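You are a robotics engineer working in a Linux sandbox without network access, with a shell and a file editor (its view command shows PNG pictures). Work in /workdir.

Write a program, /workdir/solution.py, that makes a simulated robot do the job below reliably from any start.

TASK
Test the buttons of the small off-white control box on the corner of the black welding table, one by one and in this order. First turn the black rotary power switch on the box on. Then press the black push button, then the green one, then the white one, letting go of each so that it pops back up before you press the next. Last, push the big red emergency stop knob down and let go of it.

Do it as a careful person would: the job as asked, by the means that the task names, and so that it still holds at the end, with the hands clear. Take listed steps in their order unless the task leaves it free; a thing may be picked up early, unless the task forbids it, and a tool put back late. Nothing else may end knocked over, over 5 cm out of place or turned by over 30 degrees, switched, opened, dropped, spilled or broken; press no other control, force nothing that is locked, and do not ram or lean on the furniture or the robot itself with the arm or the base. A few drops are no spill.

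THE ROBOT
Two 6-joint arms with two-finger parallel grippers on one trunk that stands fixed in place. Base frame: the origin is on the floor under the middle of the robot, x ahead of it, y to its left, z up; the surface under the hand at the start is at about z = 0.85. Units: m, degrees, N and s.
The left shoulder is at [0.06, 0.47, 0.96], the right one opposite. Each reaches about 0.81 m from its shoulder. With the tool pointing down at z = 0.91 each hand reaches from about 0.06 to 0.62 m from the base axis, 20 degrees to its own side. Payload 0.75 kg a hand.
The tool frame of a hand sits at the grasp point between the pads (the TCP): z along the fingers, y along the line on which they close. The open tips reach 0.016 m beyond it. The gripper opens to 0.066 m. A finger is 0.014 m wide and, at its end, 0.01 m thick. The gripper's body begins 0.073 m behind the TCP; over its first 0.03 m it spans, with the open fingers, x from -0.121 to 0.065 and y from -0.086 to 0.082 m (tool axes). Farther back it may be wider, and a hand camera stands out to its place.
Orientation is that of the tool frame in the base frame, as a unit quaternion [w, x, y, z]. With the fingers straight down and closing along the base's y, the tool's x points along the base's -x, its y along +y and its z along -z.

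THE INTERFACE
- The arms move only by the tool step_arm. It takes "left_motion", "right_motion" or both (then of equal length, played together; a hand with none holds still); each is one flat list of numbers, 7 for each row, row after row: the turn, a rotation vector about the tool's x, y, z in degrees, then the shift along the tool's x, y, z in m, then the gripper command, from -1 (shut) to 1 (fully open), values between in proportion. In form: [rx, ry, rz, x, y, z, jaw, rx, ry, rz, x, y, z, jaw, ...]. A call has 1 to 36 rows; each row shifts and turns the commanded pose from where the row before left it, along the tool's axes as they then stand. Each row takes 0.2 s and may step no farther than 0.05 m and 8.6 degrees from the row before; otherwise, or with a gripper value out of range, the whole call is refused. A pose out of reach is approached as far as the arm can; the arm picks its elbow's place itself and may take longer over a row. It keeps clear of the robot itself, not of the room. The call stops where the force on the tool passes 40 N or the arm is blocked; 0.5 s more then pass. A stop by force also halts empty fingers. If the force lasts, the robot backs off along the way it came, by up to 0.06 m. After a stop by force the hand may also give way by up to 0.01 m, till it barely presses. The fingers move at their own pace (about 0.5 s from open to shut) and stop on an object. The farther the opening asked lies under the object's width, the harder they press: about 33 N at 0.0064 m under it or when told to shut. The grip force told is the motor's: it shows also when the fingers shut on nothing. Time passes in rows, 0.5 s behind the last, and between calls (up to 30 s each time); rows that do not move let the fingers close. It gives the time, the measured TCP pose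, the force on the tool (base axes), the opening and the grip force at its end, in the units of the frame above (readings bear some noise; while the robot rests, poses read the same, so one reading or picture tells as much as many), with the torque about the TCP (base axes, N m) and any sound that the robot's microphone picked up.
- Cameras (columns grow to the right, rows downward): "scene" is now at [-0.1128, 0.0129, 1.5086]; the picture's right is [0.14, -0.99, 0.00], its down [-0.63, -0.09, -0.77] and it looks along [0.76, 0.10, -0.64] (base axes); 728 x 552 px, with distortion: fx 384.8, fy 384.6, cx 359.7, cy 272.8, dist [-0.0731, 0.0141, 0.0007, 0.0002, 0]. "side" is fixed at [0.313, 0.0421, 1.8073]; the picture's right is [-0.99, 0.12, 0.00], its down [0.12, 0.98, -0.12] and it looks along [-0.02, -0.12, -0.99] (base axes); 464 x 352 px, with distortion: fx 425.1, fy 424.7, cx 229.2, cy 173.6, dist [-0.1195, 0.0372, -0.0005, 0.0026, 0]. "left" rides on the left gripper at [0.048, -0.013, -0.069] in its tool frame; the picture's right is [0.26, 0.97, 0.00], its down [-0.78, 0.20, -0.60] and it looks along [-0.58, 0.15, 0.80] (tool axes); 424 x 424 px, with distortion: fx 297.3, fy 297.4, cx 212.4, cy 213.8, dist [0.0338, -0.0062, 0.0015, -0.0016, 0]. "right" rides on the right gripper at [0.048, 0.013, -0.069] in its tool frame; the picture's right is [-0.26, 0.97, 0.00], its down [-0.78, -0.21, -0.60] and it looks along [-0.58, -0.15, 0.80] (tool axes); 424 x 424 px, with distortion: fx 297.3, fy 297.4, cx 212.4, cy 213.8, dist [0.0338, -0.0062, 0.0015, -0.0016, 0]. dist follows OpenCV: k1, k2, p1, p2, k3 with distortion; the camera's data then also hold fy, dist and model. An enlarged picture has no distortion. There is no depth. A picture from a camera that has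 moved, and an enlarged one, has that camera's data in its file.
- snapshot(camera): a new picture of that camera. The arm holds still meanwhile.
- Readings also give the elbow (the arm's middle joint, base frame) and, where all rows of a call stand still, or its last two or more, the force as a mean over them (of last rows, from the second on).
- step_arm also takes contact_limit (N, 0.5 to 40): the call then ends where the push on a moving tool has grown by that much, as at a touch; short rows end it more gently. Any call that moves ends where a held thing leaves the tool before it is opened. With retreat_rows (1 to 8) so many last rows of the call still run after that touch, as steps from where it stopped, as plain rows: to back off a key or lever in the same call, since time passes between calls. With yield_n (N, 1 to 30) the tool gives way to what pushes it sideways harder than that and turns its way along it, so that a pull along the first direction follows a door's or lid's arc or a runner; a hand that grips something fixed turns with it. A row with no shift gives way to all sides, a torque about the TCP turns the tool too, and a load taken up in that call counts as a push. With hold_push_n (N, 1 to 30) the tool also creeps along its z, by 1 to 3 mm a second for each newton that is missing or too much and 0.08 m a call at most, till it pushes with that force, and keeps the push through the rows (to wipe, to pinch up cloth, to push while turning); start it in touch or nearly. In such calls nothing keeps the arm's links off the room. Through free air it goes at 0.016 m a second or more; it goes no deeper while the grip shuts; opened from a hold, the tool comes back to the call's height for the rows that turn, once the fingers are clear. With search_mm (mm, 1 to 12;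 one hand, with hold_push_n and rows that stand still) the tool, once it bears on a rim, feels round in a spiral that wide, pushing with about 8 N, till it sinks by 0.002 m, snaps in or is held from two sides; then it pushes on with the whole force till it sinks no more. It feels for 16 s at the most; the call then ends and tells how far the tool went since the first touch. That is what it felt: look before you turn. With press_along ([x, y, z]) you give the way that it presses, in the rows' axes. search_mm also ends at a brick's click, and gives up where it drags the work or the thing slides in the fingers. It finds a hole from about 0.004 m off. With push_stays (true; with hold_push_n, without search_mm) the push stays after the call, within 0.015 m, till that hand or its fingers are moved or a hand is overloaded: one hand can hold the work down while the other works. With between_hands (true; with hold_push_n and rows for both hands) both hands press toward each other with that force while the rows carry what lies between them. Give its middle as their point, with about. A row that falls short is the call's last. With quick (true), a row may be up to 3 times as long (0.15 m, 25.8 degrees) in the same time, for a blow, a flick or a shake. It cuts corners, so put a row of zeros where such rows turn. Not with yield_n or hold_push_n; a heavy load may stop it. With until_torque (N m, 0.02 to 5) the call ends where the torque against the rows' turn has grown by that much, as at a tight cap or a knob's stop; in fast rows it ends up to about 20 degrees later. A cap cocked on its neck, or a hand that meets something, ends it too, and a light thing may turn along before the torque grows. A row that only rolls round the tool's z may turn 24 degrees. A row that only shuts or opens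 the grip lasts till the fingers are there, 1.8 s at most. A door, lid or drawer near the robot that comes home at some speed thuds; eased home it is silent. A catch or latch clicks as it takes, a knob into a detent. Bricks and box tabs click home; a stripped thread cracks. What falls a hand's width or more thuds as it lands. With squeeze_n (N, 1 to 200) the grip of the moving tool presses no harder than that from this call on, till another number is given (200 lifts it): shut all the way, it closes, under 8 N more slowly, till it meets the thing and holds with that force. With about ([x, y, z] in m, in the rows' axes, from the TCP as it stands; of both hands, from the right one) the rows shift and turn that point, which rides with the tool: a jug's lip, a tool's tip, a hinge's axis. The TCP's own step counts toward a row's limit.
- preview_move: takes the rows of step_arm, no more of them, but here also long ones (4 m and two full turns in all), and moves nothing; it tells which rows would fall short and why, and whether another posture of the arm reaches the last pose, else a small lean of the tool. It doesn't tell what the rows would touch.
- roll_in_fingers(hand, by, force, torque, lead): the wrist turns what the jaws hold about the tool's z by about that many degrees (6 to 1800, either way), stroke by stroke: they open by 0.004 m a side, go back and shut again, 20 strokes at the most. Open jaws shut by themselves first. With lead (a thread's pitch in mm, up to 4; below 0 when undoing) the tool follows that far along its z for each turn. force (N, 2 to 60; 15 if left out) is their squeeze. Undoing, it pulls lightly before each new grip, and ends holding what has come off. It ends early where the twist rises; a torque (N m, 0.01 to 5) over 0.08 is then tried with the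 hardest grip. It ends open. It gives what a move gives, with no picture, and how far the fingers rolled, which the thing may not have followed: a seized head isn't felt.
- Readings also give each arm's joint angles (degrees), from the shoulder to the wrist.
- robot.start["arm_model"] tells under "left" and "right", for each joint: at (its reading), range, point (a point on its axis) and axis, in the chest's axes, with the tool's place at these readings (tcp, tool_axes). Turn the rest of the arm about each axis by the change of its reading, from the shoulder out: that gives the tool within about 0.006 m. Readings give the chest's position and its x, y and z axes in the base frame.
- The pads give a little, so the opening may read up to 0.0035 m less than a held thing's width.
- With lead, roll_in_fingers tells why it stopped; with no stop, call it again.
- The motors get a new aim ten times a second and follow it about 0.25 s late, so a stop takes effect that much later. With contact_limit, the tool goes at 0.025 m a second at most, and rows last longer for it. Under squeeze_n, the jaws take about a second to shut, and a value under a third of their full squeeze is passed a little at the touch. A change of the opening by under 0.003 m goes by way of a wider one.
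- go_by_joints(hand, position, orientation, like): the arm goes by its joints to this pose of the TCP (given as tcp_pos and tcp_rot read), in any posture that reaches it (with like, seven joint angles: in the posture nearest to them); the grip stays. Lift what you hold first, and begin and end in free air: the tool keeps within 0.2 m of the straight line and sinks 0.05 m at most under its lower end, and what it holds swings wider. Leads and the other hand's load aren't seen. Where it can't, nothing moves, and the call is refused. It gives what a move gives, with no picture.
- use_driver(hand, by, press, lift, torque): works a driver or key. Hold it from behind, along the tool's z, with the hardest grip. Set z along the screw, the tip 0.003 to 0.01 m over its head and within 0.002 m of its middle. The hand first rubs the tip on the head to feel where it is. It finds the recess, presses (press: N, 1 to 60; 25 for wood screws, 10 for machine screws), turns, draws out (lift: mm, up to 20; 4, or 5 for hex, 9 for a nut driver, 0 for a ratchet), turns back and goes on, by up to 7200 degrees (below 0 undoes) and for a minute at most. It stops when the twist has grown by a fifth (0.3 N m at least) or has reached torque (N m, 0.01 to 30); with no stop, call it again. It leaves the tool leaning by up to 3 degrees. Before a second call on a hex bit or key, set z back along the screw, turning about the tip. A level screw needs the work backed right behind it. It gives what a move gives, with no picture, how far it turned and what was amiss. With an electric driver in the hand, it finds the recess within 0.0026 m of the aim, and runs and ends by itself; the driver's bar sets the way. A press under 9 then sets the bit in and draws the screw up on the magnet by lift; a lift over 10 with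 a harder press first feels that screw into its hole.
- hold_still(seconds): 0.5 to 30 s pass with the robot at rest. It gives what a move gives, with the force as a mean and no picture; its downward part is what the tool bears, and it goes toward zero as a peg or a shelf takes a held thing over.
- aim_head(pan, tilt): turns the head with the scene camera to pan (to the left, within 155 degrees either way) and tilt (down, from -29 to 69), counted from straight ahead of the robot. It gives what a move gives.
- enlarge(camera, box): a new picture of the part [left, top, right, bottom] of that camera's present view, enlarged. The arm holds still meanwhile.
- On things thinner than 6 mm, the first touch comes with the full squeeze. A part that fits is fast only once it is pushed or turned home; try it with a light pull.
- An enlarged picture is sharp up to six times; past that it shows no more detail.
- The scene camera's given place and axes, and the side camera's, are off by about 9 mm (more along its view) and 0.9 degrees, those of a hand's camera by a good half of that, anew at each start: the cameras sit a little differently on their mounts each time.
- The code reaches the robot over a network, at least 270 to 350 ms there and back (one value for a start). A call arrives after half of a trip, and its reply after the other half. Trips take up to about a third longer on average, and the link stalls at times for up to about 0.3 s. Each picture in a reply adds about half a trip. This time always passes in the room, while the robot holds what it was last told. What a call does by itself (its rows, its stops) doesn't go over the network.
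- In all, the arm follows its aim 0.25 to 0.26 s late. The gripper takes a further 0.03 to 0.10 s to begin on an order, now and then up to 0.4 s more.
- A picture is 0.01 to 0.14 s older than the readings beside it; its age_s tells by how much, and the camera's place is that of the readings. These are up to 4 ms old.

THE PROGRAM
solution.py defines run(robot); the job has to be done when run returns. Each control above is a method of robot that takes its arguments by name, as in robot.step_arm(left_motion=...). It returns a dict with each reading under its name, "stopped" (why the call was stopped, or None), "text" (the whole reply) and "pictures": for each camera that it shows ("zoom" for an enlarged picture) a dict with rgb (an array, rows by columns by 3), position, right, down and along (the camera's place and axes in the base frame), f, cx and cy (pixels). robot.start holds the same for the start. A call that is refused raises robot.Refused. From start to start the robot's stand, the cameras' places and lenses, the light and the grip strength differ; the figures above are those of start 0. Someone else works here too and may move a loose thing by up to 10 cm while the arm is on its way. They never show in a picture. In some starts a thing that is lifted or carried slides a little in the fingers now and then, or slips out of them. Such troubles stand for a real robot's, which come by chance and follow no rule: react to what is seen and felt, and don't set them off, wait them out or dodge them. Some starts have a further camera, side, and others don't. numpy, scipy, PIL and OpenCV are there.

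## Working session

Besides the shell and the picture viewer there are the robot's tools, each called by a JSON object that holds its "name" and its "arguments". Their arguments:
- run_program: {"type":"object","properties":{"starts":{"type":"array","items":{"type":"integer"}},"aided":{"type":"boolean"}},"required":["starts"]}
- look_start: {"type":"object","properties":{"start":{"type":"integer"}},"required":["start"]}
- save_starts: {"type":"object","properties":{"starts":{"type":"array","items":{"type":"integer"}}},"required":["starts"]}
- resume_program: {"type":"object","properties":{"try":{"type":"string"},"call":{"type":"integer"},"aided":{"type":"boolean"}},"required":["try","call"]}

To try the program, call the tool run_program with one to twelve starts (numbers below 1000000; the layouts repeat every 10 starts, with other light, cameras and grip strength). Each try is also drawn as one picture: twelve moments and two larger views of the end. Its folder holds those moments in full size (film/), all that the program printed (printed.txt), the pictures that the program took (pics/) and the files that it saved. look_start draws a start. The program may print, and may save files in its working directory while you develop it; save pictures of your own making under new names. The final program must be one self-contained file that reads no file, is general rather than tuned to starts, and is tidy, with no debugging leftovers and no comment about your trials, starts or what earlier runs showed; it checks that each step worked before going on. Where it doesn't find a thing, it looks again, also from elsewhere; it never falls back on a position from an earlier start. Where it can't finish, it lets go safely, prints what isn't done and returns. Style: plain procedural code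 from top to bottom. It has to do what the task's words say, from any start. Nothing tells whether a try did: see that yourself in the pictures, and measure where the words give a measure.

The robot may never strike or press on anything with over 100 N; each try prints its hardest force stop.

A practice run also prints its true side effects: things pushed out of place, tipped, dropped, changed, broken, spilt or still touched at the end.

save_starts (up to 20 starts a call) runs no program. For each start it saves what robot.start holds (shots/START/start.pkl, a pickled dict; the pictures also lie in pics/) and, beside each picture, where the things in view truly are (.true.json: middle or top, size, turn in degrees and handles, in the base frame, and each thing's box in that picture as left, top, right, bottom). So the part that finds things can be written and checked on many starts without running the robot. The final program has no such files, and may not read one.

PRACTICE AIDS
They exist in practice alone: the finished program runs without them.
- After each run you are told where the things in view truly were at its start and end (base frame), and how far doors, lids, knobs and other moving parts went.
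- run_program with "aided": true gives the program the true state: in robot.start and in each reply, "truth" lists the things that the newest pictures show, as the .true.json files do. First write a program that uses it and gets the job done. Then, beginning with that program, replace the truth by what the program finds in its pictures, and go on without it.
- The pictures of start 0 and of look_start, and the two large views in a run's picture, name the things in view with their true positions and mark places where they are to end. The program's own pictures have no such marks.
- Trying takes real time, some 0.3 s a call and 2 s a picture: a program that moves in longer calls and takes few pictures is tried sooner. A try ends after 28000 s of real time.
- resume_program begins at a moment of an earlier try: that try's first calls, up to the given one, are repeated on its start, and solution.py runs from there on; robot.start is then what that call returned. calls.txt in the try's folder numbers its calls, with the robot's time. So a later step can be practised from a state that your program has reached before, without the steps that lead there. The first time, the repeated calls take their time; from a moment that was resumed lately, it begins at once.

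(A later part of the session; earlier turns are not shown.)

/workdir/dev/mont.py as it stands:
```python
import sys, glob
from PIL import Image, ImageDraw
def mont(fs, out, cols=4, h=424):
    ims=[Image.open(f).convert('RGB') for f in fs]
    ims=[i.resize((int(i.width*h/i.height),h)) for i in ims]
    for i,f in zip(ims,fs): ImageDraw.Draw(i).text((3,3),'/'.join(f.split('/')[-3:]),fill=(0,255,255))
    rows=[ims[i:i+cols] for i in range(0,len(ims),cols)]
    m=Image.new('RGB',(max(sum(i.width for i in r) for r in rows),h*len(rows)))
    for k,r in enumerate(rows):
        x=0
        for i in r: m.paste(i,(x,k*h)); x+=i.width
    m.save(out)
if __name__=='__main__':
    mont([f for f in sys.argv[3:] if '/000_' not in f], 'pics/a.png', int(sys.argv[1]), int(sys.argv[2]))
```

```bash
cd /workdir; sed "s/{'stops so far.*//" runs/005_start0/printed.txt | cut -c1-220 | head -105; python3 dev/mont.py 4 360 $(ls runs/005_start0/pics/*zoom.png runs/005_start0/pics/*scene.png | sort)
```

```text
  step 2.4 d [  -9.3 -246.7   -0.9] -> tip [-138.5 -475.5  237.4] F [11.4, 3.6, 8.3] T [-0.12, 0.19, -0.03] w 0.066 0.1 elb 89.3  
  step 5.6 d [ 146.   -61.  -138.7] -> tip [-27.1   1.8 102.6] F [-17.0, 18.4, -7.7] T [0.37, 0.18, 0.05] w 0.0331 0.0 elb 36.0  
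  look q 0.88 tip [-28.4   5.6 103. ] origin [439.5  52.6 905.1] lean [ 2.4 -0.2  0.6] blade [  1. 123.] TRUE [0.0, -0.0, -0.0, -0.0, 0.0]
  step 7.7 d [ 27.   -5.5 -43.5] -> tip [-2.8 -1.  60.9] F [-18.8, 19.4, -6.8] T [0.36, 0.18, 0.04] w 0.0331 0.0 elb 31.4  
  fingers [ 0.5 -2.6 -4.2] 0.5
  look q 0.86 tip [-3.   3.9 61.7] origin [440.6  47.5 903.8] lean [ 2.4 -0.2  0.4] blade [  0. 153.] TRUE [0.0, -0.0, -0.0, -0.0, 0.0]
  step 10.0 d [  3.9  -4.  -23. ] -> tip [ 2.2 -1.9 41.6] F [4.8, -4.4, 5.0] T [0.21, 0.32, 0.02] w 0.0331 0.0 elb 33.3  
  look q 0.81 tip [ 3.  -1.5 39.2] origin [440.6  47.3 904.2] lean [ 2.3 -0.3  0.3] blade [ -1. 135.] TRUE [0.0, -0.0, -0.0, -0.0, 0.0]
  step 12.6 d [ -2.    1.3 -13.6] -> tip [-0.2  1.7 21.9] F [-16.0, 17.4, -5.8] T [-0.32, -0.14, -0.01] w 0.0331 0.1 elb 36.7  
  look q 0.79 tip [ 0.9  1.4 22.9] origin [440.7  47.5 903.8] lean [ 2.4 -0.3  0.3] blade [ -1. 138.] TRUE [0.0, -0.0, -0.0, -0.0, 0.0]
  step 14.8 d [ 0.3 -1.4 -5.1] -> tip [ 0.4  0.8 21.9] F [-7.3, 7.2, 2.0] T [0.22, 0.35, -0.01] w 0.0331 0.1 elb 36.4  
  look q 0.80 tip [ 1.5  0.6 21.6] origin [440.3  47.6 903.8] lean [ 2.4 -0.3  0.3] blade [ -1. 128.] TRUE [0.0, -0.0, -0.0, -0.0, 0.0]
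  step 17.1 d [-0.8 -0.7 -4.9] -> tip [ 0.8  0.2 12.9] F [9.6, -8.1, 5.1] T [0.22, 0.32, -0.05] w 0.0331 0.0 elb 37.9  
  look q 0.75 tip [ 1.2  0.2 11.7] origin [440.6  47.5 904. ] lean [ 2.3 -0.3  0.2] blade [  0. 128.] TRUE [0.0, -0.0, -0.0, -0.0, 0.0]
  step 20.6 d [0. 0. 0.] -> tip [-1.3  0.1 11. ] F [8.0, -9.6, 7.2] T [-0.02, -0.08, -0.01] w 0.009 32.4 elb 38.2  
  look q 0.69 tip [-0.3  0.  10.9] origin [440.6  47.5 903.9] lean [ 2.3 -0.3  0.2] blade [  1. 103.] TRUE [-0.0, -0.0, -0.0, -0.0, 0.0]
  step 23.2 d [0. 0. 0.] -> tip [-2.3  0.1 10.9] F [-26.0, 27.2, -2.2] T [-0.44, -0.84, 0.12] w 0.009 32.8 elb 38.0  
  look q 0.63 tip [-0.6  0.2 11.2] origin [439.7  47.4 903.4] lean [ 2.3 -0.8  0.2] blade [12. 80.] TRUE [14.3, -0.0, -0.0, -0.0, 0.0]
  step 25.5 d [0. 0. 0.] -> tip [-2.2  0.6 11.5] F [-6.5, 6.3, 3.5] T [-0.25, -0.89, 0.15] w 0.0092 32.6 elb 37.6  
  look q 0.89 tip [-0.5  0.3 11.2] origin [439.1  47.3 903.4] lean [ 2.  -1.1  0.1] blade [28. 57.] TRUE [29.4, -0.0, -0.0, -0.0, 0.0]
  step 27.3 d [0. 0. 0.] -> tip [-2.6  1.1 11.4] F [-13.9, 15.7, 0.9] T [-0.35, -0.87, 0.17] w 0.0093 32.5 elb 37.6  
  look q 0.99 tip [-0.6  0.3 10.7] origin [438.3  48.  903.8] lean [ 1.5 -1.8  0.1] blade [41. 79.] TRUE [44.2, -0.0, -0.0, -0.0, 0.0]
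  step 29.2 d [0. 0. 0.] -> tip [-2.4  1.2 10.9] F [-6.2, 4.0, 8.2] T [-0.34, -0.79, 0.19] w 0.0093 33.3 elb 37.7  
  look q 0.99 tip [-0.6  0.4 10.9] origin [437.7  48.4 903.6] lean [ 1.7 -1.6  0. ] blade [58. 84.] TRUE [59.1, -0.0, -0.0, -0.0, 0.0]
  step 31.3 d [0. 0. 0.] -> tip [-2.1  1.7 10.9] F [-10.3, 11.1, 5.7] T [-0.61, -0.72, 0.16] w 0.0093 33.1 elb 37.8  
  look q 0.98 tip [-0.5  0.2 10.7] origin [436.8  49.6 903.6] lean [ 3.  -0.9  0.3] blade [75. 80.] TRUE [74.3, -0.0, -0.0, -0.0, 0.0]
  step 33.1 d [0. 0. 0.] -> tip [-1.5  0.9 11.1] F [16.2, -17.7, 10.8] T [-0.05, 0.32, -0.04] w 0.0095 33.3 elb 37.7 stopped in row 1 (left hand): the force on the tool passed its limit at 40 N (the readings are from aft
  look q 0.95 tip [-0.4  0.3 10.8] origin [436.5  49.8 903.7] lean [ 3.  -0.5  0.3] blade [77. 88.] TRUE [76.1, -0.0, -0.0, -0.0, 0.0]
  step 34.8 d [0. 0. 0.] -> tip [-1.4  1.2 11.1] F [-2.2, 2.5, 0.6] T [-0.77, -0.5, 0.09] w 0.0094 33.6 elb 37.9  
  look q 1.00 tip [-0.2  0.3 11.2] origin [436.1  50.  903.4] lean [3.  0.4 0.3] blade [ 85. 103.] TRUE [83.1, -0.0, -0.0, -0.0, 0.0]
  step 37.3 d [0. 0. 0.] -> tip [-0.8  0.7 10.9] F [10.6, -12.1, 5.1] T [0.26, 0.24, 0.05] w 0.0261 0.1 elb 38.0  {'heard': 'click', 'stops so far': '1, the hardest at 40 N'}
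  look q 0.97 tip [ 0.  -0.  10.4] origin [436.2  50.1 903.6] lean [ 2.6 -0.4  0.4] blade [92. 99.] TRUE [90.0, -0.0, -0.0, -0.0, 0.0]
  step 39.4 d [ 0.3  0.4 49.2] -> tip [-2.  -0.4 42.8] F [3.0, -4.5, -7.7] T [-0.13, -0.3, 0.07] w 0.0261 0.1 elb 36.6  
  look q 0.99 tip [-0.9 -2.1 45. ] origin [436.3  50.8 904.1] lean [ 2.5 -0.5  0.4] blade [ 90. 137.] TRUE [90.0, -0.0, -0.0, -0.0, 0.0]
black
  step 43.9 d [-52.9   7.5  10.8] -> tip [-52.1   8.3  58.6] F [16.5, -20.9, 4.1] T [0.3, 0.29, -0.06] w 0.0001 24.0 elb 56.0  
  look q 0.81 tip [-54.4  10.8  58.9] origin [439.3  48.  903.4] lean [ 2.5  0.  -0.1] blade [ 91. 128.] TRUE [90.0, -0.0, -0.0, -0.0, 0.0]
  step 46.5 d [  0.1  -4.1 -23.1] -> tip [-55.5   6.7  46.8] F [10.5, -10.5, 5.7] T [0.25, 0.29, -0.05] w 0.0001 24.6 elb 58.6  
  look q 0.83 tip [-54.7   6.9  46.3] origin [439.3  47.9 903.5] lean [ 2.4  0.1 -0.2] blade [ 92. 139.] TRUE [90.0, -0.0, -0.0, -0.0, 0.0]
  step 48.9 d [  0.6  -0.  -17.4] -> tip [-54.5   6.4  40.7] F [2.3, -2.4, 5.9] T [0.27, 0.33, -0.01] w 0.0001 24.1 elb 59.4  
  look q 0.82 tip [-54.1   6.5  40.2] origin [439.7  47.8 903.4] lean [ 2.4  0.  -0.3] blade [ 92. 138.] TRUE [90.0, -0.0, -0.0, -0.0, 0.0]
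  step 51.4 d [  0.2   0.2 -14.7] -> tip [-55.2   7.6  25. ] F [3.0, -2.1, 5.2] T [0.22, 0.31, -0.06] w 0.0001 24.2 elb 60.4  
  look q 0.78 tip [-58.3  14.3   8.4] origin [443.9  41.  919.3] lean [ 5.3 -0.3 -0.1] blade [20. 17.] TRUE [90.0, -0.0, -0.0, -0.0, 0.0]
  step 53.4 d [ 0.  0. -5.] -> tip [-59.6  14.5   3.8] F [2.6, -2.2, 6.2] T [0.27, 0.31, -0.04] w 0.0001 25.0 elb 61.3  
  look q 0.77 tip [-58.8  14.8   3.1] origin [444.   40.9 919.7] lean [ 5.7 -0.7 -0.1] blade [67. 10.] TRUE [90.0, -0.0, -0.0, -0.0, 0.0]
  step 55.7 d [ 0.  0. -5.] -> tip [-59.   13.5  -1.6] F [2.2, -2.0, 6.1] T [0.26, 0.3, 0.02] w 0.0001 24.5 elb 61.6  
  look q 0.76 tip [-57.3  13.6   2.1] origin [443.3  40.9 915.6] lean [ 6.6 -1.  -0.1] blade [72. 13.] TRUE [90.0, -0.0, -0.0, -0.0, 0.0]
  step 57.7 d [ 0.  0. -5.] -> tip [-58.5  13.7  -2.4] F [2.0, -3.2, 6.1] T [0.24, 0.31, 0.01] w 0.0001 24.1 elb 62.4  
  look q 0.79 tip [-59.7  13.2 -11.3] origin [445.5  41.4 923.9] lean [ 7.6 -1.4 -0. ] blade [67.  0.] TRUE [90.0, 1.4, -0.0, -0.0, 0.0]
  step 59.7 d [ 0.  0. -5.] -> tip [-60.6  13.2 -13.7] F [8.5, -11.5, 15.3] T [0.47, 0.29, 0.02] w 0.0001 24.3 elb 63.0  {'heard': 'click', 'stops so far': '1, the hardest at 40 N'}
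  look q 0.86 tip [-59.2  13.8 -12.2] origin [445.2  40.9 922. ] lean [ 7.6 -1.9  0. ] blade [81.  0.] TRUE [90.0, 4.0, -0.0, -0.0, 0.0]
  step 61.4 d [ 0.  0. -5.] -> tip [-60.3  13.6 -11.9] F [6.6, -7.6, 17.8] T [0.48, 0.43, 0.01] w 0.0001 23.8 elb 63.3  
  look q 0.85 tip [-75.3  13.8 -11.3] origin [461.2  40.8 921.2] lean [ 7.7 -2.4  0.2] blade [79.  0.] TRUE [90.0, 4.0, -0.0, -0.0, 0.0, -196.2]
  step 63.4 d [ 0.  0. -5.] -> tip [-76.2  13.8 -11.2] F [4.4, -5.1, 21.6] T [0.61, 0.46, 0.02] w 0.0001 24.1 elb 63.8  
  look q 0.82 tip [-57.5  14.5  -5.7] origin [443.6  39.8 915.3] lean [ 7.8 -2.5  0.1] blade [41. -1.] TRUE [90.0, 4.0, -0.0, -0.0, 0.0, -196.2]
  step 65.6 d [ 0.  0. -5.] -> tip [-58.5  14.6  -5.3] F [3.7, -3.2, 24.9] T [0.63, 0.5, 0.01] w 0.0001 24.3 elb 64.4  
  look q 0.83 tip [-57.7  14.4  -6.5] origin [444.   40.2 916.4] lean [ 8.2 -2.9  0.2] blade [41. -2.] TRUE [90.0, 4.0, -0.0, -0.0, 0.0, -196.2]
  step 69.0 d [ 0.  0. 70.] -> tip [-59.7  15.1  38. ] F [-11.5, 14.4, -6.0] T [-0.27, -0.18, -0.03] w 0.0001 24.3 elb 54.7  
  look q 0.88 tip [-54.2   3.3  52.4] origin [439.5  51.8 903.3] lean [7.2 0.  0. ] blade [ 98. 111.] TRUE [90.0, -0.0, -0.0, -0.0, 0.0, -196.2]
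green
  step 72.3 d [  0.6 -45.    1.8] -> tip [-53.8 -41.9  58.3] F [-15.6, 21.3, -7.3] T [-0.18, -0.29, 0.07] w 0.0001 24.9 elb 42.5  
  look q 0.97 tip [-52.6 -38.4  56.8] origin [439.4  47.6 904.6] lean [ 2. -0.  0.] blade [ 87. 133.] TRUE [90.0, -0.0, -0.0, -0.0, 0.0, -196.2]
  step 74.3 d [ -1.3  -6.8 -21.9] -> tip [-55.3 -44.2  35.5] F [-16.9, 24.1, -5.9] T [-0.32, -0.09, -0.05] w 0.0001 24.7 elb 32.1  
  look q 0.95 tip [-54.5 -44.3  36.3] origin [439.5  47.3 903.4] lean [ 2.1 -0.1  0. ] blade [80.  3.] TRUE [90.0, -0.0, -0.0, -0.0, 0.0, -196.2]
  step 76.6 d [  0.4   0.9 -12.9] -> tip [-54.1 -43.8  14.5] F [-10.1, 15.5, -6.4] T [-0.36, -0.14, -0.03] w 0.0001 24.4 elb 35.7  
  look q 0.92 tip [-53.1 -44.4  15.5] origin [439.6  47.5 903.5] lean [ 2.2 -0.1 -0. ] blade [76.  4.] TRUE [90.0, -0.0, -0.0, -0.0, 0.0, -196.2]
  step 78.2 d [-0.9  1.1 -3. ] -> tip [-54.9 -43.7   6.8] F [18.1, -25.6, 5.3] T [0.25, 0.22, -0.01] w 0.0001 24.2 elb 38.5  {'heard': 'click', 'stops so far': '1, the hardest at 40 N'}
  look q 0.92 tip [-53.7 -44.    7.1] origin [439.4  47.8 903. ] lean [2.1 0.  0.6] blade [98. -1.] TRUE [90.0, -0.0, 4.0, -0.0, 0.0]
  step 79.8 d [ 0.  0. -5.] -> tip [-54.7 -44.    7.4] F [16.3, -22.7, 8.4] T [0.26, 0.3, -0.03] w 0.0001 24.9 elb 40.0  
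  look q 0.91 tip [-53.8 -43.7   7. ] origin [439.4  47.5 903.1] lean [1.8 0.2 0.1] blade [97. -1.] TRUE [90.0, -0.0, 4.0, -0.0, 0.0]
  step 81.5 d [ 0.  0. -5.] -> tip [-54.7 -43.8   7.2] F [15.5, -20.7, 11.2] T [0.32, 0.33, 0.02] w 0.0001 24.4 elb 40.9  
  look q 0.91 tip [-53.8 -43.7   7. ] origin [439.5  47.5 903.1] lean [1.7 0.2 0.2] blade [95. -1.] TRUE [90.0, -0.0, 4.0, -0.0, 0.0]
  step 83.2 d [ 0.  0. -5.] -> tip [-54.7 -43.7   7.2] F [12.0, -16.9, 13.1] T [0.44, 0.35, 0.01] w 0.0001 24.0 elb 41.8  
  look q 0.92 tip [-53.7 -43.8   7. ] origin [439.3  47.6 903.1] lean [1.7 0.2 0.3] blade [96. -0.] TRUE [90.0, -0.0, 4.0, -0.0, 0.0]
  step 85.0 d [ 0.  0. -5.] -> tip [-54.6 -43.8   7.1] F [11.9, -14.4, 16.3] T [0.49, 0.35, 0.0] w 0.0001 24.3 elb 43.0  
  look q 0.92 tip [-53.7 -43.9   7. ] origin [439.5  47.7 903.2] lean [1.8 0.2 0.4] blade [95. -0.] TRUE [90.0, -0.0, 4.0, -0.0, 0.0]
  step 86.8 d [ 0.  0. -5.] -> tip [-54.7 -44.    7.1] F [8.9, -11.2, 18.8] T [0.61, 0.33, 0.07] w 0.0001 23.6 elb 44.1  
  look q 0.90 tip [-53.7 -44.2   6.9] origin [439.4  47.7 903.2] lean [2.1 0.  0.6] blade [95. -1.] TRUE [90.0, -0.0, 4.0, -0.0, 0.0]
  step 88.5 d [ 0.  0. -5.] -> tip [-54.5 -44.    7. ] F [7.4, -10.1, 22.0] T [0.72, 0.28, 0.05] w 0.0001 24.1 elb 45.0  
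  look q 0.89 tip [-53.7 -44.2   6.9] origin [439.5  48.  903.1] lean [ 2.2 -0.   0.7] blade [94. -0.] TRUE [90.0, -0.0, 4.0, -0.0, 0.0]
  step 90.2 d [ 0.  0. -5.] -> tip [-54.6 -44.4   7. ] F [5.0, -6.1, 24.4] T [0.8, 0.31, 0.01] w 0.0001 24.6 elb 45.8  
  look q 0.91 tip [-53.7 -44.3   6.8] origin [439.8  47.8 903. ] lean [ 2.2 -0.   0.7] blade [94. -1.] TRUE [90.0, -0.0, 4.0, -0.0, 0.0]
  step 92.9 d [ 0.  0. 70.] -> tip [-54.7 -45.   53.9] F [-16.1, 22.2, -6.3] T [-0.19, -0.25, 0.01] w 0.0001 23.9 elb 28.5  
  look q 0.97 tip [-53.5 -44.2  53.6] origin [439.4  47.2 903.7] lean [ 1.9 -0.   0.2] blade [ 84. 108.] TRUE [90.0, -0.0, -0.0, -0.0, 0.0]
white
  step 96.0 d [ -2.  -45.9  -0.6] -> tip [-53.1 -92.2  32.4] F [19.2, -28.3, 4.7] T [0.18, 0.2, -0.07] w 0.0001 24.6 elb 33.1  
  look q 1.00 tip [-52.3 -93.4  30.5] origin [439.   48.2 905.4] lean [ 2.3 -0.2  0.3] blade [-10.   0.] TRUE [90.0, -0.0, -0.0, -0.0, 0.0]
  step 97.8 d [ -2.5   0.9 -10.4] -> tip [-54.6 -93.2  20.7] F [18.4, -27.1, 2.6] T [0.32, 0.06, 0.05] w 0.0001 24.0 elb 44.4  
Traceback (most recent call last):
  File "solution.py", line 403, in run
    move_tip(job, A, np.r_[xy, top + z - max(0.003, 0.45 * z)], axes, pace=0.01); look(job, A)
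                                                                                  ~~~~^^^^^^^^
  File "solution.py", line 331, in look
    rot, shift, fit = match_box(view, box_shapes(job["angle"]), rot, shift, pivot, covers, spread)
                      ~~~~~~~~~^^^^^^^^^^^^^^^^^^^^^^^^^^^^^^^^^^^^^^^^^^^^^^^^^^^^^^^^^^^^^^^^^^^
  File "solution.py", line 182, in match_box
    best = fit_box(view, shapes, rot, shift, pivot, covers, spread, (12, 8, 5, 3, 3))
  File "solution.py", line 162, in fit_box
    points, normals, names = outline(view, shapes, rot, shift, covers)
                             ~~~~~~~^^^^^^^^^^^^^^^^^^^^^^^^^^^^^^^^^^
  File "solution.py", line 123, in outline
```

View /workdir/pics/a.png

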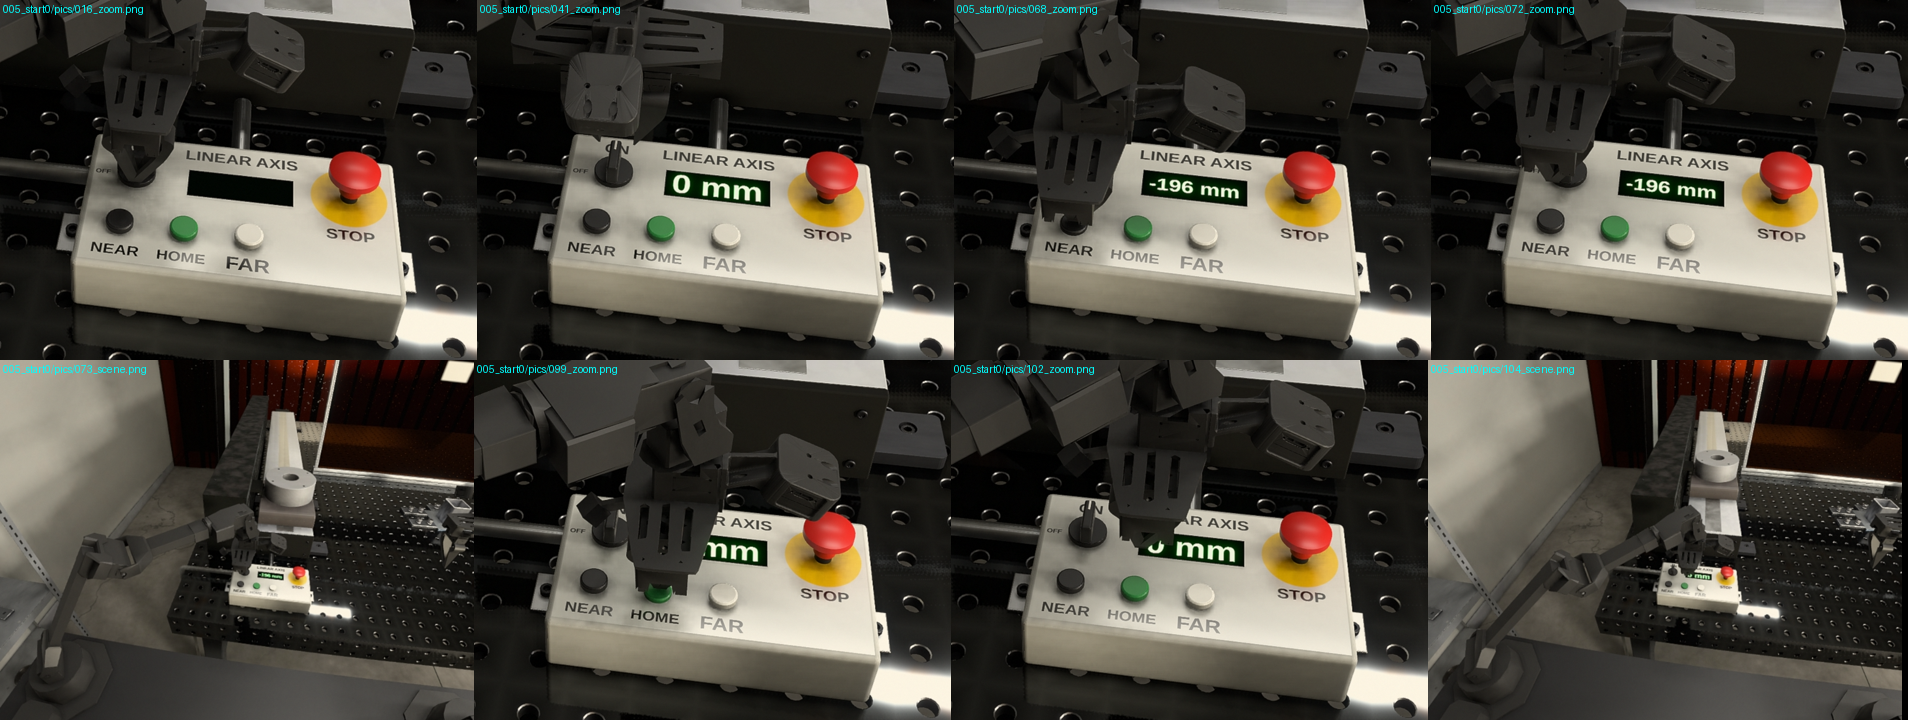

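```bash
cd /workdir; ls runs/005_start0/pics/*left.png | tr '\n' ' ' | sed 's#runs/005_start0/pics/##g'; python3 dev/mont.py 5 380 $(ls runs/005_start0/pics/*left.png | sed -n '3p;7p;8p;12p;16p;17p;18p;19p;21p;25p;30p;33p;37p;43p;44p')
```

```text
000_left.png 004_left.png 006_left.png 008_left.png 011_left.png 013_left.png 015_left.png 019_left.png 021_left.png 024_left.png 026_left.png 028_left.png 031_left.png 033_left.png 035_left.png 038_left.png 040_left.png 044_left.png 046_left.png 048_left.png 051_left.png 053_left.png 056_left.png 058_left.png 060_left.png 063_left.png 065_left.png 067_left.png 071_left.png 075_left.png 077_left.png 080_left.png 082_left.png 084_left.png 086_left.png 089_left.png 091_left.png 093_left.png 096_left.png 098_left.png 101_left.png 106_left.png 108_left.png 
```

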